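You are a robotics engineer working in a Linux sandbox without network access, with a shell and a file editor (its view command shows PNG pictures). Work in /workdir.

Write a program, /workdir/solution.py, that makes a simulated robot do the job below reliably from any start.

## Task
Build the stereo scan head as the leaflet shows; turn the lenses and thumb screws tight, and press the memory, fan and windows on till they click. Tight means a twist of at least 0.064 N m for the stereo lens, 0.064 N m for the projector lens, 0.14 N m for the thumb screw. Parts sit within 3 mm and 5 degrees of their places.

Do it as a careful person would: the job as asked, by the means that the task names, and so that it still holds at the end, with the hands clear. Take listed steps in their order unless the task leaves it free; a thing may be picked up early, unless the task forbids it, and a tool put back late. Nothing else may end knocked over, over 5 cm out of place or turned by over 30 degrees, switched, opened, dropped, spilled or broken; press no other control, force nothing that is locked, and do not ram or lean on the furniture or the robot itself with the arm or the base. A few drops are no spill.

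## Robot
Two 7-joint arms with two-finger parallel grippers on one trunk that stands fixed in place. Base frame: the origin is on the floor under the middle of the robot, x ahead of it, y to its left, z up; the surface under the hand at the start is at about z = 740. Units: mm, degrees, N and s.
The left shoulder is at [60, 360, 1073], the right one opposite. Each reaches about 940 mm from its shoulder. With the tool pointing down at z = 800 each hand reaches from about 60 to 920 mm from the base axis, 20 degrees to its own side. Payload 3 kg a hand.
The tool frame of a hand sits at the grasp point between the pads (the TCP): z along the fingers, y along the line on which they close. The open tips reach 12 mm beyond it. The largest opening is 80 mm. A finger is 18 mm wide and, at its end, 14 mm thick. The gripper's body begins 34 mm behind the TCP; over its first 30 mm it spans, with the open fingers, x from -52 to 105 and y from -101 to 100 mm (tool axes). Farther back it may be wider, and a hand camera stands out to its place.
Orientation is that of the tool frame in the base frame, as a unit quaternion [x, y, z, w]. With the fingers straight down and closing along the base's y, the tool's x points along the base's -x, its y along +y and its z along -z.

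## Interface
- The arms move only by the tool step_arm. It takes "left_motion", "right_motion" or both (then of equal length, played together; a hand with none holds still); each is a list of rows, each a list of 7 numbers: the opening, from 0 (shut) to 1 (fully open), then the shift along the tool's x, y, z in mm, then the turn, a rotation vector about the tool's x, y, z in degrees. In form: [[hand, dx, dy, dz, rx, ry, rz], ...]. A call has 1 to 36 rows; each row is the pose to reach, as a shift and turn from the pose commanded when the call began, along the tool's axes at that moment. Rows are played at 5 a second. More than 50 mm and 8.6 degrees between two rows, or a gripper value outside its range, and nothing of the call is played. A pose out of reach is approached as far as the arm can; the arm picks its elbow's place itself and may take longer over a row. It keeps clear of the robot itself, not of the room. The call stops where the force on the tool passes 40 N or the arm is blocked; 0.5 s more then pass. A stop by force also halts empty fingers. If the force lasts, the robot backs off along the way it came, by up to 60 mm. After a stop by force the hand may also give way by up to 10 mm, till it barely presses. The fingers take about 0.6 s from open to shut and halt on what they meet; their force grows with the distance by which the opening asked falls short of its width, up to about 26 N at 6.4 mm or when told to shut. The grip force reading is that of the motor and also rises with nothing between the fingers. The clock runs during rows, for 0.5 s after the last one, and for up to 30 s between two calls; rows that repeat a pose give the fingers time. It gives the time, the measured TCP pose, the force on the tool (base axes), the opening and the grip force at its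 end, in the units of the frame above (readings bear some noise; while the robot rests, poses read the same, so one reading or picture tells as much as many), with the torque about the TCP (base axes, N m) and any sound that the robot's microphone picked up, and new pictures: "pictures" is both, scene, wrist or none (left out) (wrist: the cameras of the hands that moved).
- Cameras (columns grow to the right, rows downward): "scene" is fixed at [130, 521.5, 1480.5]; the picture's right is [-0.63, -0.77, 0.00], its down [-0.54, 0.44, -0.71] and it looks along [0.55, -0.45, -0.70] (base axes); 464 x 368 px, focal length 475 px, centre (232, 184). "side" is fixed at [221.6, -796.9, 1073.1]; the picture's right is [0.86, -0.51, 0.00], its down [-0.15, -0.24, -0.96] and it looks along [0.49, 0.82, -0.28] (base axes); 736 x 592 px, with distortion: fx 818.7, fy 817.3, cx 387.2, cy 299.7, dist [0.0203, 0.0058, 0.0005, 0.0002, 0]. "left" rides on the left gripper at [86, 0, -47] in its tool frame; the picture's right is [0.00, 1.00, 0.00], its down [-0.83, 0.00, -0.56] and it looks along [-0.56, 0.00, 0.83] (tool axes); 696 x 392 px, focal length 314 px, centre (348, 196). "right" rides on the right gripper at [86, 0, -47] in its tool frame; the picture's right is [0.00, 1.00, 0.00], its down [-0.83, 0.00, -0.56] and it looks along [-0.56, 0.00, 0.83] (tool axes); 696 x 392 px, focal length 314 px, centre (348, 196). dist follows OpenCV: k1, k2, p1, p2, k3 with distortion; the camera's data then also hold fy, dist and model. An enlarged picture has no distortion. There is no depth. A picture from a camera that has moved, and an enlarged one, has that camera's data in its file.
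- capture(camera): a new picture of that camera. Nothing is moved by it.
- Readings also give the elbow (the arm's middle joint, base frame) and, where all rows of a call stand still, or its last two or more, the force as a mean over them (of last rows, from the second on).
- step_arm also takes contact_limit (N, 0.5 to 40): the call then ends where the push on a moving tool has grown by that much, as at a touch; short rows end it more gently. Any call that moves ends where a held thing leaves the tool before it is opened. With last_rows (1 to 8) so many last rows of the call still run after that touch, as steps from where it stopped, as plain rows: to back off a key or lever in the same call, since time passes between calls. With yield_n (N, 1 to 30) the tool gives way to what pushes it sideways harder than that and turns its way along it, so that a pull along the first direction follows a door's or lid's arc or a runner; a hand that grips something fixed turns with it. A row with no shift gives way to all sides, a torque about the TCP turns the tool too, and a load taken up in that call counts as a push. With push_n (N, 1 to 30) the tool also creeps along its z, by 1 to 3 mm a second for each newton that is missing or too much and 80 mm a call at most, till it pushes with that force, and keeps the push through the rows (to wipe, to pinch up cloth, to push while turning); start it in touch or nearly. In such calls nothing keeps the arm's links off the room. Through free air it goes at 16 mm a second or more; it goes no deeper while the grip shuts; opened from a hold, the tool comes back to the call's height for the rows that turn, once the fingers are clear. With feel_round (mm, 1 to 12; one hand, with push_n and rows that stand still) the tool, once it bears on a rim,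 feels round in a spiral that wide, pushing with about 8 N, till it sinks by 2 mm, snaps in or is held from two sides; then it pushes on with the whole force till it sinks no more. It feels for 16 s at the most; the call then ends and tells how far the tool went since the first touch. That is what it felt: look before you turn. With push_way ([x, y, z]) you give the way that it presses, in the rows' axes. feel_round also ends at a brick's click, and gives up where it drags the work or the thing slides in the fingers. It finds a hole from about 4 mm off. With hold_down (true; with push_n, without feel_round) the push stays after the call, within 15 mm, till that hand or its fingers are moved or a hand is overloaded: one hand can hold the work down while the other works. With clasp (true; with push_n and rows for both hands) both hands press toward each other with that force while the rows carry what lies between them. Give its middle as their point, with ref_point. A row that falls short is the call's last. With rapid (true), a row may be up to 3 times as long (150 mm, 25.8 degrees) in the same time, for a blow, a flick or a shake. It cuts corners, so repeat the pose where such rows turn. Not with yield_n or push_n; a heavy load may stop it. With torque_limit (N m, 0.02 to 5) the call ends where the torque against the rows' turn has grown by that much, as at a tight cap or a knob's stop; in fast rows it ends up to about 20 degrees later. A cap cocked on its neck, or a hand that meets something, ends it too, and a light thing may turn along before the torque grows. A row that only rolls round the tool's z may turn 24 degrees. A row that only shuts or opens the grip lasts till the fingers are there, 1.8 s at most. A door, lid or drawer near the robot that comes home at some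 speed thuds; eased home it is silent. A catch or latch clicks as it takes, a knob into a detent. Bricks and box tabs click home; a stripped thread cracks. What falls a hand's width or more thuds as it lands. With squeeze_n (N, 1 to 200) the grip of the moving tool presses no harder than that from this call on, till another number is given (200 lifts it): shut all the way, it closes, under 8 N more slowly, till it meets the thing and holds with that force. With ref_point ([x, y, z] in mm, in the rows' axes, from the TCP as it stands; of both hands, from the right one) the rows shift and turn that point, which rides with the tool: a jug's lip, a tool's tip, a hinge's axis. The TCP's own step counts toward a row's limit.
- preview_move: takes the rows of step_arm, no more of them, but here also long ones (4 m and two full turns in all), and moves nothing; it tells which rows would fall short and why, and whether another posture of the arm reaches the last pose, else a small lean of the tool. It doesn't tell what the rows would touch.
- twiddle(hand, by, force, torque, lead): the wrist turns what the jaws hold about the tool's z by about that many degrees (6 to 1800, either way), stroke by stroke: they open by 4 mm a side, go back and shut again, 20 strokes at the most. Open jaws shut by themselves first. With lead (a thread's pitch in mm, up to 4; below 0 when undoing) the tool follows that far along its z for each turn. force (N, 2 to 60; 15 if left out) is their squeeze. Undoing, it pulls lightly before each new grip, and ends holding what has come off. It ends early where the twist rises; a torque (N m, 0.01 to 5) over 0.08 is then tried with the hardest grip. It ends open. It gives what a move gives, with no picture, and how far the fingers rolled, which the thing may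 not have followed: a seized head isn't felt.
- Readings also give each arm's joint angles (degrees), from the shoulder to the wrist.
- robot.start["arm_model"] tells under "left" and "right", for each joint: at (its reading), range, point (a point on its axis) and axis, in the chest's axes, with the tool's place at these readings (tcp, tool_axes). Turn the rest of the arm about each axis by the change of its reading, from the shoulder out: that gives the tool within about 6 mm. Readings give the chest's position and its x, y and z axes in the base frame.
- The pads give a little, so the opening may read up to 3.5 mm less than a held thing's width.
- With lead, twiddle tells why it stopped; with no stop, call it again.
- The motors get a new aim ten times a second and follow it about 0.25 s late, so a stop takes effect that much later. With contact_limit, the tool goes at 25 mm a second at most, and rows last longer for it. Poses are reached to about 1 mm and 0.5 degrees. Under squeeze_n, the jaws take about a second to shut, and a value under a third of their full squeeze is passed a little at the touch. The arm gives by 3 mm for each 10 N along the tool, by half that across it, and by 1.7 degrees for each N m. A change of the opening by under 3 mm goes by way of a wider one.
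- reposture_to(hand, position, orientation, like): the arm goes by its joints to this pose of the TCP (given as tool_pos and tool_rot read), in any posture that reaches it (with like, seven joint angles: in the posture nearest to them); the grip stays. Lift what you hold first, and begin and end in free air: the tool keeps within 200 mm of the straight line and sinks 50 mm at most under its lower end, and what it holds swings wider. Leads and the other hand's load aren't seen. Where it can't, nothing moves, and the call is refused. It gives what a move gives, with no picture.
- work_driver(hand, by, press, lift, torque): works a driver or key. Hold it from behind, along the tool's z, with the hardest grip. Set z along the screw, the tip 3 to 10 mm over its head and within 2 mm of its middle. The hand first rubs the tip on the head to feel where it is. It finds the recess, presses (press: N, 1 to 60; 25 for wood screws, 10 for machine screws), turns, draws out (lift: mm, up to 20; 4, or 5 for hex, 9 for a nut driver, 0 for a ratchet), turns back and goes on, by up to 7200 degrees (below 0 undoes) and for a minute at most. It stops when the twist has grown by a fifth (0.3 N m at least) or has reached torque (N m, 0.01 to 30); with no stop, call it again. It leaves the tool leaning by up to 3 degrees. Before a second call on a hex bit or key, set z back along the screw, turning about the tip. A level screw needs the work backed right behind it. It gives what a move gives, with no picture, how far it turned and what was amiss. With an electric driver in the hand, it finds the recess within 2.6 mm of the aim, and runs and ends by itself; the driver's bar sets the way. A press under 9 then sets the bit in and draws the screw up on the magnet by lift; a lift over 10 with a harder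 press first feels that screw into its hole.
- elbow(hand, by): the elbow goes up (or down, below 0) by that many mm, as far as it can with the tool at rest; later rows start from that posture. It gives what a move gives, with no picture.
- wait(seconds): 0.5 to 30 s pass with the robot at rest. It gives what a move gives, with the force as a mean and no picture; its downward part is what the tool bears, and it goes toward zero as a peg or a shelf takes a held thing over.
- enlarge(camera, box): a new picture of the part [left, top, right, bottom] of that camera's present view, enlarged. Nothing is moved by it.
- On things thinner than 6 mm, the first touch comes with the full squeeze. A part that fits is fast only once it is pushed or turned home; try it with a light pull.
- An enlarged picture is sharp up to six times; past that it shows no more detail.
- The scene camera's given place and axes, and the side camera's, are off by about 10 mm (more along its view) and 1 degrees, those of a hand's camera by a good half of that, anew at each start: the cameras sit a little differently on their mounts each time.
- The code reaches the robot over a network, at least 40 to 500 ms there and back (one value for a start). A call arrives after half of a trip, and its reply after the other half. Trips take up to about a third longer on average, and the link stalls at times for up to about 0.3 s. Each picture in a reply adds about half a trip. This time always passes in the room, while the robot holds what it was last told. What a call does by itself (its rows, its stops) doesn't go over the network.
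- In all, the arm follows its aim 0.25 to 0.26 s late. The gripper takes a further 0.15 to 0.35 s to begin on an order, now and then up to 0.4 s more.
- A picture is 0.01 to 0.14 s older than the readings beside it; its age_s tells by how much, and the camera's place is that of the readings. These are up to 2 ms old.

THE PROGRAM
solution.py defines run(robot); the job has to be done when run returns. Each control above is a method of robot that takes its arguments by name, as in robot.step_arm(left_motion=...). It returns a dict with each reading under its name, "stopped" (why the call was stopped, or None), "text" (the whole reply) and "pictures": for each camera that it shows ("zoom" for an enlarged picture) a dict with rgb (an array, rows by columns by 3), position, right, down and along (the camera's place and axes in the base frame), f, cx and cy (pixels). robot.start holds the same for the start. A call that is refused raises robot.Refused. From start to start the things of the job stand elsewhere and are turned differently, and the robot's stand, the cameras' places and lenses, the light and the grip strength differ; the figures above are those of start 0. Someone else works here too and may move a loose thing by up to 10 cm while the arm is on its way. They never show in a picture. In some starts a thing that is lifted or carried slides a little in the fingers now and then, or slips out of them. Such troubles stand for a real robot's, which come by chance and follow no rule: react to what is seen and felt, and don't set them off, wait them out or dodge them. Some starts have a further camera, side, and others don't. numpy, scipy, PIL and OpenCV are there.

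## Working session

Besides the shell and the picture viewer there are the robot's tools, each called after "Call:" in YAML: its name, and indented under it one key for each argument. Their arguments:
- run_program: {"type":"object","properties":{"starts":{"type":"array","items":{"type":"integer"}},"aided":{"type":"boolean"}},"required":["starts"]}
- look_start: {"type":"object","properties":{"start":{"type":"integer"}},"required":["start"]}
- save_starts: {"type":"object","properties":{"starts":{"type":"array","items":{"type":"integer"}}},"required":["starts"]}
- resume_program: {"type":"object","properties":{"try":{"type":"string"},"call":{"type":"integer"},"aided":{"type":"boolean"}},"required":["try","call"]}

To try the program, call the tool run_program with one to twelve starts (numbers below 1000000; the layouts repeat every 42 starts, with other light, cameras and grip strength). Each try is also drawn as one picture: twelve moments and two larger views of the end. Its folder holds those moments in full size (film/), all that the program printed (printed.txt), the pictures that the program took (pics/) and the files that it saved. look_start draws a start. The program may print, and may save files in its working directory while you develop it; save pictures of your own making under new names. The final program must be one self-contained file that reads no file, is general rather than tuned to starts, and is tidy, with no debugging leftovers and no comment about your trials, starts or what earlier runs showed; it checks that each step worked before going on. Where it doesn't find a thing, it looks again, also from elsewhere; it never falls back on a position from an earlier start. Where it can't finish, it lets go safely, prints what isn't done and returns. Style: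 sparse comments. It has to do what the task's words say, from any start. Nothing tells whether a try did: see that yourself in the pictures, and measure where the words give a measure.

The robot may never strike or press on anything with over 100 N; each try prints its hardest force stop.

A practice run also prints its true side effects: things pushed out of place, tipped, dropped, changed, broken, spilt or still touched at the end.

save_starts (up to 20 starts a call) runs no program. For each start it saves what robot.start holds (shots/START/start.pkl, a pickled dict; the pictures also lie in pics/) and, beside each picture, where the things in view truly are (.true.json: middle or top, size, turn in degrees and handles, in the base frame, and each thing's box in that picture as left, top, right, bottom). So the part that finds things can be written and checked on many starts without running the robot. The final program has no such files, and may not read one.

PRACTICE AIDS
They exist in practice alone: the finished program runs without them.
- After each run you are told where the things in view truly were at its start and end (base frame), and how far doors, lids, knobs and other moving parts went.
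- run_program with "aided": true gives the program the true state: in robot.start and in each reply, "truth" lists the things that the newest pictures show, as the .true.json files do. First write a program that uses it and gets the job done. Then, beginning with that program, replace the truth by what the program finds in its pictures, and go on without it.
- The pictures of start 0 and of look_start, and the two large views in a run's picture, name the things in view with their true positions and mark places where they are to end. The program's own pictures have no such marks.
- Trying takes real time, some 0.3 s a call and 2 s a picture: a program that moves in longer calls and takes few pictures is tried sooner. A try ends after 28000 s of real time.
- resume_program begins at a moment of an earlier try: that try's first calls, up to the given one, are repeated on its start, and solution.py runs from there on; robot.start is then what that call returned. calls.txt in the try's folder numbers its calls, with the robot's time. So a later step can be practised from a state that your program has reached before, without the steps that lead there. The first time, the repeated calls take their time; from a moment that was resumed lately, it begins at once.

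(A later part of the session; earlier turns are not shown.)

```bash
cd /workdir && cat src/a_head.py src/d_arm.py; cat dev/x_run.py dev/build.py dev/brief.sh
```

```text
"""Builds the stereo scan head.

Every thing is found by fitting a 3D edge model to the hand cameras' pictures; the same fit calibrates the
cameras and measures how a part sits in the fingers. Poses are 4x4 matrices, in mm.
"""
import collections
import contextlib
import copy
import functools
import math
import re

import cv2
import numpy as np
from scipy.spatial.transform import Rotation

TABLE = 740.0


# ---------------------------------------------------------------- poses

def unit(v):
    return v / np.maximum(np.linalg.norm(v, axis=-1, keepdims=True), 1e-9)


def turn(rotvec):
    T = np.eye(4)
    T[:3, :3] = Rotation.from_rotvec(rotvec, degrees=True).as_matrix()
    return T


def pose(x=0.0, y=0.0, z=0.0, yaw=0.0):
    T = turn([0, 0, yaw])
    T[:3, 3] = x, y, z
    return T


def raised(T, height):
    return pose(z=height) @ T


def distance(A, B):
    return math.hypot(*(A[:2, 3] - B[:2, 3]))


def inv(T):
    return np.linalg.inv(T)


def apply(T, points):
    return np.asarray(points, float) @ T[:3, :3].T + T[:3, 3]


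def rotvec_of(T):
    return Rotation.from_matrix(T[:3, :3]).as_rotvec(degrees=True)


def yaw_of(T):
    return math.degrees(math.atan2(T[1, 0], T[0, 0]))


def tilt_of(T):
    return math.degrees(math.acos(np.clip(T[2, 2], -1, 1)))


def wrap(angle, period=360.0):
    return (angle + period / 2) % period - period / 2


def upright(T, z):
    return pose(*T[:2, 3], z, yaw_of(T))


def patch(xs, ys, zs):
    return np.stack(np.meshgrid(xs, ys, zs), -1).reshape(-1, 3).astype(float)


def nudge(T, step):
    """T shifted and turned (radians) along its own axes."""
    D = turn(np.degrees(step[3:6]))
    D[:3, 3] = step[:3]
    return T @ D


# ---------------------------------------------------------------- arms

DOWN = turn([0, 180, 0])
CAMERA_AT = np.array([86.0, 0.0, -48.0])
CAMERA_WAY = np.array([-0.563, 0.0, 0.827])


def hand_pose(position, yaw, pitch=0.0):
    """Fingers down. At yaw 0 the camera is on the robot's side; pitch swings the tips away from the camera."""
    return pose(*position, yaw) @ turn([0, -pitch, 0]) @ DOWN


def lean_and_yaw(T):
    """Splits a hand's orientation into a lean (rotation vector) after a turn about the vertical."""
    up = -T[:3, 2]
    lean = unit(np.array([-up[1], up[0], 0])) * math.degrees(math.acos(np.clip(up[2], -1, 1)))
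    return lean, yaw_of(turn(-lean) @ T @ DOWN)


def finger_solids(width):
    half = width / 2
    return [s for k in (-1, 1) for s in (box(20, 15, -10, 11, 0, k * (half + 7)), box(22, 22, -40, -10, 0, k * (half + 17)))]


class Trouble(Exception):
    pass


class Lost(Trouble):
    """A thing is not where it was thought to be."""


class Missing(Lost):
    """A thing has gone before it was touched."""


class Stuck(Lost):
    """The thing in the fingers is fast to something."""


class Regrip(Trouble):
    """The held thing has to be set down and taken anew."""


class Arm:
    """Tracks the commanded pose (`aim`), about which the measured one (`at`) scatters, and the thing it holds."""

    def __init__(self, robot, side):
        self.robot, self.side = robot, side
        self.sign = 1 if side == 'left' else -1
        self.shoulder = np.array([60.0, 360.0 * self.sign, 1073.0])
        self.mount = np.zeros(7)
        self.held = self.hold = self.seen = self.held_width = None
        self.clicked = False
        self.read(robot.start)
        self.opening = self.width
        self.resync()

    def read(self, reply):
        self.reply = reply
        self.at = np.eye(4)
        self.at[:3, :3] = Rotation.from_quat(reply[self.side + '_tool_rot']).as_matrix()
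        self.at[:3, 3] = reply[self.side + '_tool_pos']
        self.width = reply[self.side + '_width']
        self.force = np.array(reply[self.side + '_wrist_force'], float)
        self.clicked |= 'snap' in reply.get('text', '')
        if self.held:
            self.held.T = self.at @ self.hold

    def resync(self):
        give = self.force @ self.at[:3, :3] * [0.15, 0.15, 0.3] * (np.linalg.norm(self.force) > 2)
        self.aim, self.doubt = self.at @ pose(*-give), np.array([4.0, 0.1])

    def forearm(self, T):
        """The way that the forearm points with the elbow up, along the tool's axes."""
        x, y, z = T[:3, 3] - 207 * T[:3, 2] - self.shoulder
        span = min(max(math.hypot(x, y, z) - 70, 100), 719)
        dip = math.acos((393 ** 2 + span ** 2 - 327 ** 2) / (786 * span)) - math.atan2(z, math.hypot(x, y)) - 0.21
        return unit(np.array([x, y, -math.hypot(x, y) * math.tan(min(dip, 1.4))])) @ T[:3, :3]

    def wrist_turn(self, T):
        """How far the last joint is from the middle of its range at T, in degrees."""
        x, y, _ = self.forearm(T)
        return wrap(self.sign * math.degrees(math.atan2(-y, -x)) + 48)

    def wrist(self, T):
        return apply(T, [*-88 * unit(self.forearm(T)[:2]), -207])

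    def spare_reach(self, T):
        offset = T[:3, 3] - 207 * T[:3, 2] - self.shoulder
        along = offset @ T[:3, 2]
        return 717 - math.hypot(math.sqrt(offset @ offset - along ** 2) - 88, along)

    def reaches(self, T, spare=6):
        return self.spare_reach(T) > spare and abs(self.wrist_turn(T)) < 160 and T[1, 3] * self.sign > -230

    def lifted(self, T, level):
        """The pose raised to the level, or as near to it as the arm reaches."""
        higher = (raised(T, by) for by in np.arange(level - T[2, 3], 0, -10))
        return next((H for H in higher if self.spare_reach(H) > min(4, self.spare_reach(T))), T)

    def between(self, A, B, speed):
        (lean_a, yaw_a), (lean_b, yaw_b) = lean_and_yaw(A), lean_and_yaw(B)
        spin = self.sign * (self.wrist_turn(B) - self.wrist_turn(A))
        spin += wrap(yaw_b - yaw_a - spin)
        angle = abs(spin) + np.linalg.norm(lean_b - lean_a)
        n = max(1, math.ceil(np.linalg.norm(B[:3, 3] - A[:3, 3]) / speed), math.ceil(angle / 8))
        path = []
        for t in np.arange(1, n + 1) / n:
            T = turn(lean_a + t * (lean_b - lean_a)) @ pose(yaw=yaw_a + t * spin) @ DOWN
            T[:3, 3] = A[:3, 3] + t * (B[:3, 3] - A[:3, 3])
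            path.append(T)
        return path

    def play(self, path, opening=None, **options):
        """One call through the poses of `path`. Tells whether it ran to its end."""
        self.opening = self.opening if opening is None else float(np.clip(opening, 0, 80))
        steps = [inv(self.aim) @ T for T in path]
        rows = [[min(1.0, self.opening / 80)] + [float(x) for x in (*D[:3, 3], *rotvec_of(D))] for D in steps]
        self.read(self.robot.step_arm(**{self.side + '_motion': rows}, **options))
        whole = not self.reply['stopped'] and 'out of reach' not in self.reply['text']
        if self.held and (self.width < 0.3 * self.held_width or 'left the tool' in str(self.reply['stopped'])):
            self.resync()
            name, self.held = self.held.kind.name, None
            raise Lost(f'the {name} has left the fingers')
        error = inv(path[-1]) @ self.at
        if not whole or {'push_n', 'yield_n'} & set(options) or np.linalg.norm(error[:3, 3]) > 9:
            self.resync()
            return whole
        strides = np.linalg.norm(np.diff([self.aim[:3, 3]] + [T[:3, 3] for T in path], axis=0), axis=1)
        self.aim = path[-1].copy()
        if strides.sum() > 0.4 and np.linalg.norm(self.force) < 4.5:
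            scatter = np.array([0.45 ** 2 + (0.04 * strides[-5:].max()) ** 2, 0.12 ** 2])
            self.doubt += [strides.sum() ** 2 * math.radians(1) ** 2 * self.doubt[1] + 0.005, 0.0005]
            gain = self.doubt / (self.doubt + scatter)
            self.aim = nudge(self.aim, np.r_[gain[0] * error[:3, 3], gain[1] * np.radians(rotvec_of(error))])
            self.doubt *= 1 - gain
        return True

    def move(self, *legs, speed=40.0, opening=None, **options):
        """Goes through poses; a leg may also be (pose, mm per row)."""
        path, last = [], self.aim
        for leg in legs:
            goal, stride = leg if isinstance(leg, tuple) else (leg, speed)
            if not np.allclose(goal, last, atol=1e-6):
                path += self.between(last, goal, stride)
            last = goal
        path += [last] * 2
        while path:
            n = 1
            while n < min(36, len(path)) and np.linalg.norm(rotvec_of(inv(self.aim) @ path[n])) < 160:
                n += 1
            if not self.play(path[:n], opening, **options):
                return False
            path = path[n:]
        return True

    def wound(self):
        joints = self.reply[self.side + '_joint angles']
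        return abs(joints[0]) > 75 or abs(joints[2]) > 55

    def unwind(self):
        """Back to the elbow-up posture; the hand has to be in free air."""
        offset = self.at[:3, 3] - self.shoulder
        like = [-self.sign * math.degrees(math.atan2(offset[1], offset[0])), 0, 0, 120, 0, 60, float(self.wrist_turn(self.at)) - 48]
        with contextlib.suppress(self.robot.Refused):
            self.read(self.robot.reposture_to(hand=self.side, position=[float(x) for x in self.at[:3, 3]], like=like,
                                              orientation=[float(x) for x in Rotation.from_matrix(self.at[:3, :3]).as_quat()]))
            self.resync()

    def home_in(self, goal, within=0.35):
        """Small corrections till the measured place is right, the height aside."""
        for attempt in range(12):
            miss = goal[:3, 3] - self.at[:3, 3]
            if math.hypot(*miss[:2]) < within * (1 + attempt / 10) and abs(miss[2]) < 0.9:
                return
            self.play([raised(goal, 0.5)] + [goal] * 3)

    def grip(self, opening, **options):
        self.play([self.aim] * 3, opening, **options)

    def take(self, thing, hold):
        self.held, self.hold, self.held_width = thing, hold, self.width
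        thing.T = self.at @ hold

    def lift(self, by):
        """Straight up with the held thing, unless more than its weight comes along."""
        start = self.aim
        self.move((raised(start, by), 5), contact_limit=10)
        if self.reply['stopped'] or self.force[2] < (-6 if self.held.kind is COVER else -3.2):
            self.move((start, 5), contact_limit=10)
            raise Stuck(f'the {self.held.kind.name} is stuck')

    def slid(self, drop):
        down = inv(self.at) @ raised(self.at, -drop)
        self.seen = down @ self.seen
        self.take(self.held, down @ self.hold)

    def let_go(self, margin=3.5):
        self.held = None
        self.grip(self.width + 1 + 2 * margin)

    def twiddle(self, by, force, torque, lead):
        """Turns what is between the fingers. Tells the twist at which that has stopped, if it has."""
        self.held = None
        self.read(self.robot.twiddle(hand=self.side, by=by, force=force, torque=torque, lead=lead))
        self.resync()
        self.opening = self.width
        why = self.reply['stopped'] or ''
        felt = re.search(r'at about ([\d.]+) N m', why)
        return torque if 'torque asked for' in why else float(felt[1]) if felt else 0.0

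    def press(self, force, rows=8, rock=0.0, **options):
        """Pushes straight down, rocking by so many degrees about the vertical."""
        way, here = [float(x) for x in -self.aim[2, :3]], pose(*self.aim[:3, 3])
        turns = rock * np.sin(2 * np.pi * np.minimum(np.arange(1, rows + 1) / 16, 1))
        return self.play([here @ pose(yaw=a) @ inv(here) @ self.aim for a in turns], push_n=force, push_way=way, **options)

    def look(self, target=None, radius=0.0):
        """A picture; enlarged round `target` where that is in view."""
        picture = None
        if target is not None:
            camera = nudge(self.at @ pose(*CAMERA_AT) @ turn([0, -34.25, 0]) @ pose(yaw=90), self.mount)
            x, y, depth = apply(inv(camera), target)
            half = max(radius * 314 / max(depth, 1), 33)
            if half < 170:
                u = np.clip(348 + 314 * x / depth, half * 1.775, 696 - half * 1.775)
                v = np.clip(196 + 314 * y / depth, half, 392 - half)
                frame = [u - half * 1.775, v - half, u + half * 1.775, v + half]
                picture = self.robot.enlarge(camera=self.side, box=[round(float(k)) for k in frame])['pictures']['zoom']
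        picture = picture or self.robot.capture(camera=self.side)['pictures'][self.side]
        return View(dict(picture, position=apply(self.at, CAMERA_AT)), self.mount, [(self.at, finger_solids(self.width))])


import pickle, base64, time, traceback, zlib
np.set_printoptions(precision=2, suppress=True, linewidth=200)
LOG = open('log.txt', 'w')
def note(*a):
    print(*['%.2f' % x if isinstance(x, float) else x for x in a], file=LOG, flush=True)
class Spy:
    def __init__(self, robot, n=0):
        self._r, self.start, self.n = robot, robot.start, n
        self.Refused = robot.Refused
    def __getattr__(self, name):
        f = getattr(self._r, name)
        def call(**k):
            r = f(**k); self.n += 1
            side = k.get('hand') or k.get('camera') or ('left' if 'left_motion' in k else 'right')
            opts = {a: b for a, b in k.items() if 'motion' not in a and a not in ('hand', 'camera', 'push_way', 'box')}
            rows = k.get(side + '_motion')
            words = [l for l in r['text'].split('\n') if l and not any(l.startswith(p) for p in ('left joints', 'right joints', 'clock', 'left_', 'right_', 'chest', 'truth'))] if name not in ('enlarge', 'capture') else []
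            if side + '_tool_pos' in r and name not in ('enlarge', 'capture'):
                note('   #%d %s %s %s %s t=%.0f j=%s p=%s F=%s M=%.3f g=%.0f w=%.1f %s' % (self.n, name, side[0], len(rows) if rows else '', opts or '', r['clock'], ','.join('%.0f' % j for j in r[side + '_joint angles']), np.array(r[side + '_tool_pos']),
                     np.array(r[side + '_wrist_force']), r[side + '_wrist_torque'][2], r[side + '_gripper_force'], r[side + '_width'], ' | '.join(words)[:700]))
            return r
        return call
_init = View.__init__
VIEWS = []
def _keep(self, picture, mount, blockers=()):
    _init(self, picture, mount, blockers); self.picture = picture; self.no = SPY.n; VIEWS.extend([] if WATCH else [self])
View.__init__ = _keep
_sure = Sighting.sure
def _shown(self, T):
    out = _sure(self, T); ims = []
    for v in self.views:
        a = v.picture['rgb'][:, :, ::-1].copy()
        for p in Edges(self.look.model, T, v).uv: cv2.circle(a, tuple(int(x) for x in np.round(p * 16)), 14, (255, 0, 255), -1, cv2.LINE_AA, 4)
        for q in np.linspace(0, 1, 20): cv2.circle(a, tuple(int(x) for x in v.project(apply(T, [0, 0, self.kind.height + 8 * q]))), 2, (0, 255, 255), -1)
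        h, w = a.shape[:2]; ims.append(cv2.resize(a[:, (w - h) // 2:(w + h) // 2] if self.kind.radius < 100 else a, (260, 260), interpolation=cv2.INTER_AREA))
    cv2.imwrite('s%03d.jpg' % SPY.n, np.hstack(ims))
    pickle.dump((self.kind.name, [(v.picture, v.mount, v.blockers) for v in self.views], self.point, T), open('s%03d.pkl' % SPY.n, 'wb'))
    note('   picture s%03d' % SPY.n, 'accepted' if out is not None else 'rejected')
    return out
Sighting.sure = _shown
_seek = Bench.seek
def _saved_seek(self, kind, last):
    if WATCH: self.lost = (kind.name, last); save(self, 'seek')
    return _seek(self, kind, last)
Bench.seek = _saved_seek
_route = Job.route
def _saved_route(self, thing, goal):
    if not thing.stands: save(self, 'route')
    return _route(self, thing, goal)
Job.route = _saved_route
_fit = fit
def fit(model, T, views, *a, **k):
    out = _fit(model, T, views, *a, **k)
    if WATCH and any(x.model is model for x in KINDS.values()):
        v = views[-1]
        name = [n for n, x in globals().items() if isinstance(x, Kind) and x.model is model]
        d = inv(T) @ out
        note('      fit #%d' % v.no, name, 'moved', d[:3, 3], rotvec_of(d), 'support %.2f %.2f' % support(model, out, views))
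        if not hasattr(v, 'drawn'): v.drawn = v.picture['rgb'][:, :, ::-1].copy()
        for p in Edges(model, out, v).uv:
            cv2.circle(v.drawn, tuple(int(x) for x in np.round(p * 16)), 14, (255, 0, 255), -1, cv2.LINE_AA, 4)
        cv2.imwrite('v%03d.jpg' % v.no, v.drawn)
        v.fits = getattr(v, 'fits', []) + [(name, T, out)]
        pickle.dump((v.picture, v.mount, v.blockers, v.fits), open('v%03d.pkl' % v.no, 'wb'))
    return out
WATCH = False
KINDS = {n: x for n, x in list(globals().items()) if isinstance(x, Kind)}
def save(job, label):
    name = lambda k: [n for n, x in KINDS.items() if x is k][0]
    S = dict(n=SPY.n, things=[(name(t.kind), {k: v for k, v in vars(t).items() if k != 'kind'}) for t in job.things], named={k: job.things.index(t) for k, t in job.named.items()},
             arms=[{k: v for k, v in vars(a).items() if k not in ('robot', 'reply', 'held')} for a in job.arms], other={k: v for k, v in vars(job).items() if k not in ('robot', 'arms', 'things', 'named', 'sight', 'target') and not callable(v)})
    pickle.dump(S, open('ck_%03d.pkl' % SPY.n, 'wb'))
    note('== checkpoint', label, 'call', SPY.n)
def restore(job, S):
    for n, d in S['things']:
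        t = Thing(KINDS[n], d['T']); vars(t).update(d); job.things.append(t)
    job.named = {k: job.things[i] for k, i in S['named'].items()}
    for a, d in zip(job.arms, S['arms']): vars(a).update(d)
    vars(job).update(S['other']); SPY.n = S['n']
def run(robot):
    global SPY, WATCH
    SPY = Spy(robot)
    job = Job(SPY)
    job.lost = None
    try:
        if STATE: restore(job, pickle.loads(zlib.decompress(base64.b64decode(STATE))))
        else:
            job.survey()
            for t in job.things: note(t.kind.name, t.T[:3, 3], yaw_of(t.T))
            note('leaflet', job.leaflet[:3, 3], yaw_of(job.leaflet))
            save(job, 'survey')
            pickle.dump([(v.picture, v.mount, v.blockers) for v in VIEWS], open('survey.pkl', 'wb'))
        WATCH = True
        if STATE and job.lost and SEEK: job.seek([k for k in KINDS.values() if k.name == job.lost[0]][0], job.lost[-1])
        if 'experiment' in globals(): return experiment(job)
        for step in STEPS[:LAST]:
            if step.name not in job.named:
                job.fit_part(step); save(job, step.name)
        job.finish()
    except Exception as e:
        note(traceback.format_exc()); print(len(job.named), repr(e)[:150])
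import glob, sys, base64, zlib
src = ''.join(open(f).read() for f in sorted(glob.glob('/workdir/src/*.py')))
state, last, extras = None, 99, []
for a in sys.argv[1:]:
    if a.endswith('.pkl'): state = base64.b64encode(zlib.compress(open(a, 'rb').read())).decode()
    elif a == 'seek': pass
    elif a.isdigit(): last = int(a)
    else: extras.append(a)
if extras: src += '\nSTATE = %r\nLAST = %d\nSEEK = %r\n' % (state, last, 'seek' in sys.argv)
for extra in extras:
    src += '\n\n' + open(extra).read()
open('/workdir/solution.py', 'w').write(src.rstrip() + '\n')
compile(src, 's', 'exec')
#!/bin/bash
# brief.sh TRY: the log without plain calls
awk '/^   #/{c=$1; if ($0 ~ /stopped|heard: [^s]|short|out of reach/) {sub(/ j=[-0-9,]*/,""); gsub(/  */," "); print substr($0,1,'${2:-210}')}; next} /fit #|^ *File|^    |checkpoint|in hand 0.[6-9]| sag |level/{next} {gsub(/  */," "); gsub(/array/,""); print c, substr($0,1,170)}' /workdir/runs/$1/log.txt | sed -n '/leaflet/,$p' | tail -n +2
```

```bash
cd /workdir && python3 dev/build.py dev/x_run.py && python3 -c "
import importlib.util
s=importlib.util.spec_from_file_location('s','solution.py'); m=importlib.util.module_from_spec(s); s.loader.exec_module(m); print('ok')" && rm -f log.txt; grep -n "self.pick\|\.click(" src/*.py; df -h /workdir | tail -1; du -sh runs
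```

```text
ok
src/f_job.py:592:            if self.lower_in(arm, step, place, spiral) and (not step.click or self.click(arm)):
/dev/vda        252G   11G   71G  14% /
9.0G	runs
```

Call:
run_program:
  starts: [52,53,54,55,56,57,58,59,60,61]

```text
start 52: the program ran to its end; ended at 1941 s after 660 calls; force stops 0; side effects: none; picture: runs/036_start52/film.png
truly, at the start (base frame, mm): scanner chassis middle [665.0, 30.0, 782.0], turned -88.0 degrees; processor board middle [665.0, 310.0, 746.0], turned -59.0 degrees; copper heat sink middle [545.0, 211.0, 750.0], turned -90.0 degrees; camera module middle [662.0, -265.0, 756.0], turned -115.0 degrees; camera module middle [688.0, -329.0, 756.0], turned -92.0 degrees; pattern projector middle [555.0, -390.0, 755.0], turned -118.0 degrees; stripe slide middle [536.0, -314.0, 748.0], turned -96.0 degrees; texture camera middle [737.0, -338.0, 768.0], turned -101.0 degrees; drying cartridge middle [755.0, -424.0, 755.0], turned -67.0 degrees; scanner cover middle [808.0, 15.0, 776.0], turned -73.0 degrees; cooling fan middle [561.0, 285.0, 746.0], turned -107.0 degrees; memory module middle [830.0, 288.0, 770.0], turned -86.0 degrees; stereo lens middle [559.0, -188.0, 757.0], turned -92.0 degrees; stereo lens middle [793.0, -284.0, 757.0], turned -100.0 degrees; projector lens middle [715.0, -262.0, 757.0], turned -99.0 degrees; thumb screw middle [825.0, 364.0, 758.0], turned -86.0 degrees
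truly, at the end (base frame, mm): scanner chassis middle [666.0, 30.0, 782.0], turned -88.0 degrees; processor board middle [664.0, 92.0, 771.0], turned -88.0 degrees; copper heat sink middle [664.0, 104.0, 779.0], turned -88.0 degrees; camera module middle [661.0, 155.0, 772.0], turned -87.0 degrees; camera module middle [670.0, -95.0, 772.0], turned -87.0 degrees; pattern projector middle [667.0, 12.0, 771.0], turned -87.0 degrees; stripe slide middle [667.0, 12.0, 787.0], turned -87.0 degrees; texture camera middle [668.0, -28.0, 784.0], turned -88.0 degrees; drying cartridge middle [669.0, -59.0, 771.0], turned -50.0 degrees; scanner cover middle [666.0, 30.0, 792.0], turned -88.0 degrees; cooling fan middle [664.0, 104.0, 791.0], turned -88.0 degrees; memory module middle [665.0, 70.0, 779.0], turned -88.0 degrees; stereo lens middle [661.0, 155.0, 801.0], turned -58.0 degrees; stereo lens middle [670.0, -95.0, 801.0], turned -81.0 degrees; projector lens middle [667.0, 12.0, 797.0], turned -82.0 degrees; thumb screw middle [672.0, -140.0, 829.0], turned -171.0 degrees

start 53: the program ran to its end; ended at 1916 s after 649 calls; force stops 0; side effects: none; picture: runs/036_start53/film.png
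truly, at the start (base frame, mm): scanner chassis middle [685.0, -19.0, 782.0], turned -102.0 degrees; processor board middle [738.0, 244.0, 746.0], turned -90.0 degrees; copper heat sink middle [614.0, 229.0, 750.0], turned -107.0 degrees; camera module middle [550.0, -112.0, 756.0], turned -65.0 degrees; camera module middle [539.0, -303.0, 756.0], turned -75.0 degrees; pattern projector middle [594.0, -375.0, 755.0], turned -98.0 degrees; stripe slide middle [584.0, -312.0, 748.0], turned -53.0 degrees; texture camera middle [603.0, -248.0, 768.0], turned -102.0 degrees; drying cartridge middle [808.0, -380.0, 755.0], turned -72.0 degrees; scanner cover middle [848.0, -25.0, 776.0], turned -96.0 degrees; cooling fan middle [595.0, 338.0, 746.0], turned -87.0 degrees; memory module middle [826.0, 307.0, 770.0], turned -105.0 degrees; stereo lens middle [538.0, -177.0, 757.0], turned -123.0 degrees; stereo lens middle [682.0, -280.0, 757.0], turned -116.0 degrees; projector lens middle [760.0, -265.0, 757.0], turned -96.0 degrees; thumb screw middle [845.0, 380.0, 758.0], turned -105.0 degrees
truly, at the end (base frame, mm): scanner chassis middle [685.0, -19.0, 782.0], turned -102.0 degrees; processor board middle [698.0, 42.0, 771.0], turned -102.0 degrees; copper heat sink middle [701.0, 55.0, 779.0], turned -102.0 degrees; camera module middle [711.0, 103.0, 772.0], turned -102.0 degrees; camera module middle [658.0, -141.0, 772.0], turned -103.0 degrees; pattern projector middle [681.0, -36.0, 771.0], turned -102.0 degrees; stripe slide middle [681.0, -37.0, 787.0], turned -98.0 degrees; texture camera middle [672.0, -75.0, 784.0], turned -102.0 degrees; drying cartridge middle [665.0, -106.0, 771.0], turned -39.0 degrees; scanner cover middle [685.0, -18.0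, 792.0], turned -102.0 degrees; cooling fan middle [701.0, 55.0, 791.0], turned -102.0 degrees; memory module middle [694.0, 21.0, 779.0], turned -102.0 degrees; stereo lens middle [711.0, 103.0, 801.0], turned -134.0 degrees; stereo lens middle [658.0, -141.0, 801.0], turned -114.0 degrees; projector lens middle [681.0, -36.0, 797.0], turned -76.0 degrees; thumb screw middle [649.0, -185.0, 829.0], turned -176.0 degrees

start 54: the program ran to its end; ended at 2100 s after 719 calls; force stops 1, the hardest at 40 N; side effects: none; picture: runs/036_start54/film.png
truly, at the start (base frame, mm): scanner chassis middle [674.0, -14.0, 782.0], turned -76.0 degrees; processor board middle [692.0, 285.0, 746.0], turned -80.0 degrees; copper heat sink middle [547.0, 145.0, 750.0], turned -69.0 degrees; camera module middle [524.0, -184.0, 756.0], turned -100.0 degrees; camera module middle [534.0, -285.0, 756.0], turned -70.0 degrees; pattern projector middle [588.0, -423.0, 755.0], turned -116.0 degrees; stripe slide middle [543.0, -342.0, 748.0], turned -56.0 degrees; texture camera middle [591.0, -247.0, 768.0], turned -53.0 degrees; drying cartridge middle [833.0, -303.0, 755.0], turned -112.0 degrees; scanner cover middle [833.0, 8.0, 776.0], turned -93.0 degrees; cooling fan middle [531.0, 218.0, 746.0], turned -71.0 degrees; memory module middle [817.0, 254.0, 770.0], turned -102.0 degrees; stereo lens middle [640.0, -264.0, 757.0], turned -82.0 degrees; stereo lens middle [671.0, -318.0, 757.0], turned -81.0 degrees; projector lens middle [732.0, -266.0, 757.0], turned -107.0 degrees; thumb screw middle [833.0, 329.0, 758.0], turned -102.0 degrees
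truly, at the end (base frame, mm): scanner chassis middle [674.0, -14.0, 782.0], turned -76.0 degrees; processor board middle [659.0, 47.0, 771.0], turned -76.0 degrees; copper heat sink middle [656.0, 60.0, 779.0], turned -76.0 degrees; camera module middle [644.0, 108.0, 772.0], turned -76.0 degrees; camera module middle [705.0, -135.0, 772.0], turned -76.0 degrees; pattern projector middle [679.0, -31.0, 771.0], turned -76.0 degrees; texture camera middle [688.0, -70.0, 784.0], turned -76.0 degrees; drying cartridge middle [696.0, -100.0, 771.0], turned -83.0 degrees; scanner cover middle [675.0, -14.0, 792.0], turned -76.0 degrees; cooling fan middle [656.0, 60.0, 791.0], turned -75.0 degrees; memory module middle [665.0, 25.0, 779.0], turned -76.0 degrees; stereo lens middle [644.0, 108.0, 801.0], turned -22.0 degrees; stereo lens middle [705.0, -135.0, 801.0], turned -82.0 degrees; projector lens middle [679.0, -31.0, 797.0], turned -91.0 degrees; thumb screw middle [633.0, 151.0, 829.0], turned -141.0 degrees; thumb screw middle [715.0, -179.0, 829.0], turned -109.0 degrees

start 55: the program ran to its end; ended at 1991 s after 681 calls; force stops 1, the hardest at 40 N; side effects: none; picture: runs/036_start55/film.png
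truly, at the start (base frame, mm): scanner chassis middle [660.0, 19.0, 782.0], turned -91.0 degrees; processor board middle [684.0, 294.0, 746.0], turned -105.0 degrees; copper heat sink middle [615.0, 260.0, 750.0], turned -115.0 degrees; camera module middle [515.0, -251.0, 756.0], turned -96.0 degrees; camera module middle [585.0, -324.0, 756.0], turned -66.0 degrees; pattern projector middle [573.0, -400.0, 755.0], turned -108.0 degrees; stripe slide middle [697.0, -385.0, 748.0], turned -122.0 degrees; texture camera middle [846.0, -282.0, 768.0], turned -118.0 degrees; drying cartridge middle [603.0, -267.0, 755.0], turned -122.0 degrees; scanner cover middle [833.0, -29.0, 776.0], turned -78.0 degrees; cooling fan middle [548.0, 243.0, 746.0], turned -97.0 degrees; memory module middle [871.0, 281.0, 770.0], turned -64.0 degrees; stereo lens middle [585.0, -153.0, 757.0], turned -100.0 degrees; stereo lens middle [694.0, -248.0, 757.0], turned -90.0 degrees; projector lens middle [749.0, -256.0, 757.0], turned -91.0 degrees; thumb screw middle [837.0, 350.0, 758.0], turned -64.0 degrees
truly, at the end (base frame, mm): scanner chassis middle [659.0, 19.0, 782.0], turned -91.0 degrees; processor board middle [659.0, 81.0, 771.0], turned -91.0 degrees; copper heat sink middle [659.0, 94.0, 779.0], turned -91.0 degrees; camera module middle [660.0, 144.0, 772.0], turned -90.0 degrees; camera module middle [657.0, -106.0, 772.0], turned -90.0 degrees; pattern projector middle [659.0, 1.0, 771.0], turned -91.0 degrees; stripe slide middle [658.0, 1.0, 787.0], turned -91.0 degrees; texture camera middle [658.0, -39.0, 784.0], turned -91.0 degrees; drying cartridge middle [658.0, -70.0, 771.0], turned -108.0 degrees; scanner cover middle [659.0, 19.0, 792.0], turned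 -91.0 degrees; cooling fan middle [659.0, 94.0, 791.0], turned -91.0 degrees; memory module middle [659.0, 59.0, 779.0], turned -90.0 degrees; stereo lens middle [660.0, 144.0, 801.0], turned -24.0 degrees; stereo lens middle [657.0, -106.0, 801.0], turned -75.0 degrees; projector lens middle [659.0, 1.0, 797.0], turned -61.0 degrees; thumb screw middle [661.0, 189.0, 829.0], turned -110.0 degrees

start 56: the program ran to its end; ended at 2370 s after 770 calls; force stops 0; side effects: none; picture: runs/036_start56/film.png
truly, at the start (base frame, mm): scanner chassis middle [709.0, -21.0, 782.0], turned -89.0 degrees; processor board middle [582.0, 135.0, 746.0], turned -51.0 degrees; copper heat sink middle [603.0, 253.0, 750.0], turned -109.0 degrees; camera module middle [584.0, -206.0, 756.0], turned -90.0 degrees; camera module middle [674.0, -326.0, 756.0], turned -91.0 degrees; pattern projector middle [625.0, -396.0, 755.0], turned -97.0 degrees; stripe slide middle [570.0, -386.0, 748.0], turned -106.0 degrees; texture camera middle [819.0, -259.0, 768.0], turned -108.0 degrees; drying cartridge middle [739.0, -372.0, 755.0], turned -115.0 degrees; scanner cover middle [863.0, -10.0, 776.0], turned -94.0 degrees; cooling fan middle [571.0, 308.0, 746.0], turned -108.0 degrees; memory module middle [849.0, 276.0, 770.0], turned -65.0 degrees; stereo lens middle [525.0, -148.0, 757.0], turned -117.0 degrees; stereo lens middle [726.0, -252.0, 757.0], turned -92.0 degrees; projector lens middle [617.0, -126.0, 757.0], turned -98.0 degrees; thumb screw middle [817.0, 345.0, 758.0], turned -65.0 degrees
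truly, at the end (base frame, mm): scanner chassis middle [710.0, -22.0, 782.0], turned -89.0 degrees; processor board middle [708.0, 41.0, 771.0], turned -89.0 degrees; copper heat sink middle [707.0, 54.0, 779.0], turned -89.0 degrees; camera module middle [707.0, 103.0, 772.0], turned -88.0 degrees; camera module middle [713.0, -146.0, 772.0], turned -88.0 degrees; pattern projector middle [710.0, -39.0, 771.0], turned -88.0 degrees; stripe slide middle [710.0, -40.0, 787.0], turned 92.0 degrees; texture camera middle [711.0, -79.0, 784.0], turned -89.0 degrees; drying cartridge middle [712.0, -110.0, 771.0], turned -83.0 degrees; scanner cover middle [709.0, -22.0, 792.0], turned -89.0 degrees; cooling fan middle [707.0, 54.0, 791.0], turned -89.0 degrees; memory module middle [708.0, 19.0, 778.0], turned -88.0 degrees; stereo lens middle [707.0, 103.0, 801.0], turned -32.0 degrees; stereo lens middle [713.0, -146.0, 801.0], turned -91.0 degrees; projector lens middle [710.0, -39.0, 797.0], turned -77.0 degrees; thumb screw middle [705.0, 148.0, 829.0], turned -134.0 degrees

start 57: the program ran to its end; ended at 2128 s after 646 calls; force stops 0; side effects: none; picture: runs/036_start57/film.png
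truly, at the start (base frame, mm): scanner chassis middle [708.0, -12.0, 782.0], turned -86.0 degrees; processor board middle [682.0, 278.0, 746.0], turned -111.0 degrees; copper heat sink middle [558.0, 230.0, 750.0], turned -74.0 degrees; camera module middle [576.0, -226.0, 756.0], turned -115.0 degrees; camera module middle [552.0, -333.0, 756.0], turned -81.0 degrees; pattern projector middle [570.0, -412.0, 755.0], turned -61.0 degrees; stripe slide middle [598.0, -342.0, 748.0], turned -91.0 degrees; texture camera middle [712.0, -328.0, 768.0], turned -127.0 degrees; drying cartridge middle [772.0, -302.0, 755.0], turned -89.0 degrees; scanner cover middle [859.0, -30.0, 776.0], turned -84.0 degrees; cooling fan middle [609.0, 289.0, 746.0], turned -71.0 degrees; memory module middle [811.0, 246.0, 770.0], turned -89.0 degrees; stereo lens middle [616.0, -138.0, 757.0], turned -77.0 degrees; stereo lens middle [650.0, -335.0, 757.0], turned -78.0 degrees; projector lens middle [710.0, -249.0, 757.0], turned -70.0 degrees; thumb screw middle [809.0, 322.0, 758.0], turned -89.0 degrees
truly, at the end (base frame, mm): scanner chassis middle [708.0, -12.0, 782.0], turned -86.0 degrees; processor board middle [703.0, 50.0, 771.0], turned -86.0 degrees; copper heat sink middle [702.0, 64.0, 779.0], turned -86.0 degrees; camera module middle [700.0, 113.0, 772.0], turned -86.0 degrees; camera module middle [716.0, -136.0, 772.0], turned -85.0 degrees; pattern projector middle [709.0, -30.0, 771.0], turned -86.0 degrees; stripe slide middle [709.0, -30.0, 787.0], turned -84.0 degrees; texture camera middle [712.0, -69.0, 784.0], turned -86.0 degrees; drying cartridge middle [713.0, -100.0, 771.0], turned -72.0 degrees; scanner cover middle [708.0, -12.0, 792.0], turned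 -86.0 degrees; cooling fan middle [702.0, 64.0, 791.0], turned -86.0 degrees; memory module middle [705.0, 28.0, 779.0], turned -86.0 degrees; stereo lens middle [700.0, 113.0, 801.0], turned -71.0 degrees; stereo lens middle [716.0, -136.0, 801.0], turned -58.0 degrees; projector lens middle [709.0, -30.0, 797.0], turned -64.0 degrees; thumb screw middle [719.0, -182.0, 829.0], turned -140.0 degrees

start 58: the program ran to its end; ended at 2454 s after 773 calls; force stops 1, the hardest at 40 N; side effects: none; picture: runs/036_start58/film.png
truly, at the start (base frame, mm): scanner chassis middle [691.0, -14.0, 782.0], turned -93.0 degrees; processor board middle [682.0, 291.0, 746.0], turned -97.0 degrees; copper heat sink middle [525.0, 170.0, 750.0], turned -112.0 degrees; camera module middle [531.0, -268.0, 756.0], turned -116.0 degrees; camera module middle [589.0, -268.0, 756.0], turned -74.0 degrees; pattern projector middle [565.0, -416.0, 755.0], turned -92.0 degrees; stripe slide middle [729.0, -313.0, 748.0], turned -87.0 degrees; texture camera middle [845.0, -287.0, 768.0], turned -68.0 degrees; drying cartridge middle [711.0, -363.0, 755.0], turned -117.0 degrees; scanner cover middle [842.0, -17.0, 776.0], turned -97.0 degrees; cooling fan middle [587.0, 243.0, 746.0], turned -81.0 degrees; memory module middle [812.0, 302.0, 770.0], turned -86.0 degrees; stereo lens middle [789.0, -270.0, 757.0], turned -70.0 degrees; stereo lens middle [648.0, -326.0, 757.0], turned -55.0 degrees; projector lens middle [715.0, -264.0, 757.0], turned -81.0 degrees; thumb screw middle [806.0, 378.0, 758.0], turned -86.0 degrees
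truly, at the end (base frame, mm): scanner chassis middle [690.0, -14.0, 782.0], turned -93.0 degrees; processor board middle [693.0, 48.0, 771.0], turned -93.0 degrees; copper heat sink middle [694.0, 61.0, 779.0], turned -93.0 degrees; camera module middle [684.0, -139.0, 772.0], turned -94.0 degrees; camera module middle [697.0, 111.0, 772.0], turned -94.0 degrees; pattern projector middle [689.0, -32.0, 771.0], turned -93.0 degrees; stripe slide middle [689.0, -32.0, 787.0], turned -93.0 degrees; texture camera middle [687.0, -72.0, 784.0], turned -93.0 degrees; drying cartridge middle [686.0, -103.0, 771.0], turned -90.0 degrees; scanner cover middle [690.0, -14.0, 792.0], turned -93.0 degrees; cooling fan middle [694.0, 61.0, 791.0], turned -94.0 degrees; memory module middle [692.0, 26.0, 779.0], turned -94.0 degrees; stereo lens middle [697.0, 111.0, 801.0], turned -28.0 degrees; stereo lens middle [684.0, -139.0, 801.0], turned -29.0 degrees; projector lens middle [689.0, -32.0, 797.0], turned -69.0 degrees; thumb screw middle [699.0, 156.0, 829.0], turned -142.0 degrees

start 59: the program ran to its end; ended at 2078 s after 651 calls; force stops 0; side effects: none; picture: runs/036_start59/film.png
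truly, at the start (base frame, mm): scanner chassis middle [664.0, -10.0, 782.0], turned -85.0 degrees; processor board middle [752.0, 250.0, 746.0], turned -70.0 degrees; copper heat sink middle [563.0, 229.0, 750.0], turned -63.0 degrees; camera module middle [537.0, -228.0, 756.0], turned -72.0 degrees; camera module middle [566.0, -322.0, 756.0], turned -88.0 degrees; pattern projector middle [552.0, -384.0, 755.0], turned -59.0 degrees; stripe slide middle [666.0, -415.0, 748.0], turned -93.0 degrees; texture camera middle [847.0, -302.0, 768.0], turned -128.0 degrees; drying cartridge middle [780.0, -346.0, 755.0], turned -129.0 degrees; scanner cover middle [835.0, -67.0, 776.0], turned -96.0 degrees; cooling fan middle [569.0, 293.0, 746.0], turned -57.0 degrees; memory module middle [832.0, 219.0, 770.0], turned -87.0 degrees; stereo lens middle [539.0, -135.0, 757.0], turned -92.0 degrees; stereo lens middle [638.0, -291.0, 757.0], turned -83.0 degrees; projector lens middle [710.0, -246.0, 757.0], turned -65.0 degrees; thumb screw middle [827.0, 295.0, 758.0], turned -87.0 degrees
truly, at the end (base frame, mm): scanner chassis middle [664.0, -11.0, 782.0], turned -85.0 degrees; processor board middle [659.0, 51.0, 771.0], turned -85.0 degrees; copper heat sink middle [658.0, 64.0, 779.0], turned -85.0 degrees; camera module middle [653.0, 114.0, 772.0], turned -85.0 degrees; camera module middle [675.0, -135.0, 772.0], turned -84.0 degrees; pattern projector middle [666.0, -29.0, 771.0], turned -85.0 degrees; stripe slide middle [666.0, -28.0, 787.0], turned -84.0 degrees; texture camera middle [670.0, -68.0, 784.0], turned -85.0 degrees; drying cartridge middle [672.0, -99.0, 771.0], turned -94.0 degrees; scanner cover middle [664.0, -10.0, 792.0], turned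 -85.0 degrees; cooling fan middle [658.0, 64.0, 791.0], turned -85.0 degrees; memory module middle [661.0, 29.0, 779.0], turned -85.0 degrees; stereo lens middle [653.0, 114.0, 801.0], turned -71.0 degrees; stereo lens middle [675.0, -135.0, 801.0], turned -77.0 degrees; projector lens middle [666.0, -29.0, 797.0], turned 30.0 degrees; thumb screw middle [649.0, 158.0, 829.0], turned -133.0 degrees

start 60: the program ran to its end; ended at 2066 s after 772 calls; force stops 0; side effects: none; picture: runs/036_start60/film.png
truly, at the start (base frame, mm): scanner chassis middle [652.0, -11.0, 782.0], turned -106.0 degrees; processor board middle [659.0, 246.0, 746.0], turned -81.0 degrees; copper heat sink middle [589.0, 226.0, 750.0], turned -64.0 degrees; camera module middle [560.0, -240.0, 756.0], turned -74.0 degrees; camera module middle [600.0, -303.0, 756.0], turned -56.0 degrees; pattern projector middle [563.0, -407.0, 755.0], turned -116.0 degrees; stripe slide middle [730.0, -322.0, 748.0], turned -96.0 degrees; texture camera middle [652.0, -335.0, 768.0], turned -53.0 degrees; drying cartridge middle [851.0, -364.0, 755.0], turned -73.0 degrees; scanner cover middle [827.0, -66.0, 776.0], turned -78.0 degrees; cooling fan middle [592.0, 284.0, 746.0], turned -83.0 degrees; memory module middle [837.0, 195.0, 770.0], turned -71.0 degrees; stereo lens middle [660.0, -268.0, 757.0], turned -93.0 degrees; stereo lens middle [530.0, -306.0, 757.0], turned -56.0 degrees; projector lens middle [709.0, -252.0, 757.0], turned -91.0 degrees; thumb screw middle [812.0, 267.0, 758.0], turned -71.0 degrees
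truly, at the end (base frame, mm): scanner chassis middle [652.0, -12.0, 782.0], turned -106.0 degrees; processor board middle [669.0, 48.0, 771.0], turned -106.0 degrees; copper heat sink middle [672.0, 60.0, 779.0], turned -107.0 degrees; camera module middle [686.0, 109.0, 772.0], turned -105.0 degrees; camera module middle [617.0, -132.0, 772.0], turned -105.0 degrees; pattern projector middle [647.0, -29.0, 771.0], turned -106.0 degrees; stripe slide middle [647.0, -29.0, 787.0], turned -105.0 degrees; texture camera middle [636.0, -67.0, 784.0], turned -106.0 degrees; drying cartridge middle [627.0, -97.0, 771.0], turned -54.0 degrees; scanner cover middle [652.0, -12.0, 792.0], turned -106.0 degrees; cooling fan middle [672.0, 60.0, 791.0], turned -107.0 degrees; memory module middle [663.0, 27.0, 779.0], turned -106.0 degrees; stereo lens middle [686.0, 109.0, 801.0], turned -63.0 degrees; stereo lens middle [617.0, -132.0, 801.0], turned -42.0 degrees; projector lens middle [647.0, -29.0, 797.0], turned -77.0 degrees; thumb screw middle [698.0, 152.0, 829.0], turned -113.0 degrees

start 61: the program ran to its end; ended at 2047 s after 668 calls; force stops 0; side effects: none; picture: runs/036_start61/film.png
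truly, at the start (base frame, mm): scanner chassis middle [718.0, 1.0, 782.0], turned -87.0 degrees; processor board middle [672.0, 311.0, 746.0], turned -109.0 degrees; copper heat sink middle [596.0, 201.0, 750.0], turned -81.0 degrees; camera module middle [559.0, -119.0, 756.0], turned -76.0 degrees; camera module middle [676.0, -298.0, 756.0], turned -75.0 degrees; pattern projector middle [604.0, -388.0, 755.0], turned -79.0 degrees; stripe slide middle [533.0, -264.0, 748.0], turned -112.0 degrees; texture camera middle [680.0, -230.0, 768.0], turned -93.0 degrees; drying cartridge middle [626.0, -333.0, 755.0], turned -127.0 degrees; scanner cover middle [834.0, -42.0, 776.0], turned -86.0 degrees; cooling fan middle [530.0, 336.0, 746.0], turned -82.0 degrees; memory module middle [858.0, 247.0, 770.0], turned -69.0 degrees; stereo lens middle [591.0, -193.0, 757.0], turned -91.0 degrees; stereo lens middle [794.0, -326.0, 757.0], turned -111.0 degrees; projector lens middle [755.0, -230.0, 757.0], turned -92.0 degrees; thumb screw middle [830.0, 318.0, 758.0], turned -69.0 degrees
truly, at the end (base frame, mm): scanner chassis middle [718.0, 0.0, 782.0], turned -87.0 degrees; processor board middle [715.0, 63.0, 771.0], turned -87.0 degrees; copper heat sink middle [715.0, 76.0, 779.0], turned -87.0 degrees; camera module middle [712.0, 125.0, 772.0], turned -87.0 degrees; camera module middle [725.0, -124.0, 772.0], turned -87.0 degrees; pattern projector middle [719.0, -17.0, 771.0], turned -87.0 degrees; stripe slide middle [719.0, -18.0, 787.0], turned -86.0 degrees; texture camera middle [721.0, -57.0, 784.0], turned -87.0 degrees; drying cartridge middle [722.0, -89.0, 771.0], turned -109.0 degrees; scanner cover middle [718.0, 1.0, 792.0], turned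 -87.0 degrees; cooling fan middle [715.0, 76.0, 791.0], turned -87.0 degrees; memory module middle [716.0, 41.0, 779.0], turned -87.0 degrees; stereo lens middle [712.0, 125.0, 801.0], turned -87.0 degrees; stereo lens middle [725.0, -124.0, 801.0], turned -93.0 degrees; projector lens middle [719.0, -17.0, 797.0], turned -73.0 degrees; thumb screw middle [709.0, 170.0, 829.0], turned -116.0 degrees
```

```bash
cd /workdir && for s in 52 53 54 55 56 57 58 59 60 61; do echo "=== $s"; grep -nE "^LOST|^REGRIP|   SLID |wide sight|^relocate|Traceback|crack|thud|force on the tool|passed 40|blocked" runs/036_start$s/log.txt | cut -c1-200; done; cat dev/stats.py | head -40
```

```text
=== 52
515:relocate 0.56 [0.06 0.37] -0.11
=== 53
490:relocate 0.55 [0.02 0.09] -0.04
=== 54
514:relocate 0.64 [-0.07  0.08] -0.03
766:   #644 step_arm l 3  t=1950 j=18,33,6,108,-5,39,-49 p=[643.5 108.8 841.3] F=[0.5 0.  0. ] M=-0.010 g=0 w=46.8 stops so far: 1, the hardest at 40 N | stopped in row 1 (left hand): the force on the
=== 55
502:relocate 0.59 [ 0.05 -0.08] -0.03
765:   #635 step_arm l 3  t=1903 j=20,43,14,91,-12,48,-38 p=[658.8   2.  841.6] F=[-0.5  0.3 -0.1] M=0.040 g=0 w=51.8 stops so far: 1, the hardest at 40 N | stopped in row 2 (left hand): the force on 
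=== 56
251:LOST the stripe slide has left the fingers
404:LOST the stereo lens has left the fingers
611:relocate 0.54 [0.05 0.07] 0.05
=== 57
420:LOST the drying cartridge is not where it was
489:relocate 0.56 [ 0.06 -0.04] 0.03
=== 58
48:LOST the processor board is not where it was
512:   #423 step_arm r 22  t=1262 j=-1,46,20,81,-17,56,-77 p=[ 767.1 -183.6  885.9] F=[ 0.2  0.3 -0.2] M=0.010 g=19 w=0.1 heard: thud | stopped in row 12 (right hand): the held thing left the tool; th
513:LOST the texture camera has left the fingers
553:relocate 0.62 [0.2  0.03] 0.03
681:LOST the thumb screw has left the fingers
799:   #678 step_arm l 3  t=2204 j=2,43,23,94,-21,47,-29 p=[697.1 110.6 841.4] F=[-0.2 -0.1  0.7] M=0.030 g=0 w=43.0 stops so far: 1, the hardest at 40 N | stopped in row 1 (left hand): the force on t
868:   #731 step_arm l 30  t=2323 j=9,33,26,106,-16,41,-25 p=[604.9  -1.  884. ] F=[-0.1 -0.5  0.1] M=0.030 g=19 w=0.0 heard: thud | stops so far: 1, the hardest at 40 N | stopped in row 22 (left hand
869:LOST the red window has left the fingers
=== 59
71:LOST the heat sink is not where it was
494:relocate 0.51 [-0.19  0.19] -0.03
=== 60
455:LOST the drying cartridge is not where it was
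532:relocate 0.57 [-0.35  0.05] -0.05
563:   SLID 2.66 0.81
757:   #643 step_arm l 21  t=1793 j=2,23,5,117,-3,40,-46 p=[652.  287.  880.5] F=[ 0.1 -1.   0.1] M=-0.020 g=20 w=0.0 heard: thud | stopped in row 10 (left hand): the held thing left the tool; the com
758:LOST the red window has left the fingers
842:LOST the green window has left the fingers
=== 61
487:relocate 0.55 [-0.36 -0.48] 0.05
import sys, re, glob, collections, numpy as np
D = collections.defaultdict(lambda: collections.defaultdict(list))
for f in sorted(glob.glob('/workdir/runs/%s_start*/log.txt' % sys.argv[1])):
    name = None; first = False
    for l in open(f):
        m = re.match(r'(.*) / (.*) (final|relay|handover) (left|right) ([0-9.]+)', l)
        if m: name = m.group(2); first = True; D[name]['cost'].append(float(m.group(5)))
        m = re.match(r' *fit #.*support ([0-9.]+)', l)
        if m and first: D[name]['approach'].append(float(m.group(1))); first = False
        m = re.match(r' *in hand ([0-9.]+)', l)
        if m: D[name]['hand'].append(float(m.group(1)))
        m = re.match(r' *(sag|SLID) ([-0-9.]+) ([0-9.]+)', l)
        if m: D[name]['sag'].append(float(m.group(3)))
        m = re.match(r' *left \[.*\] ([0-9.]+) ([0-9.]+)', l)
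        if m: D[name]['left'].append(float(m.group(2)))
        if 'feel_round' in l: D[name]['feel'].append(1)
for n, d in D.items():
    print('%-18s' % n, 'n=%2d' % len(d['cost']), 'cost max %.1f' % max(d['cost']), 'feel', len(d['feel']), *('%s %s' % (k, ' '.join('%.2f' % x for x in sorted(d[k])[:3])) + ' |' for k in ('approach', 'hand', 'sag', 'left')))
```

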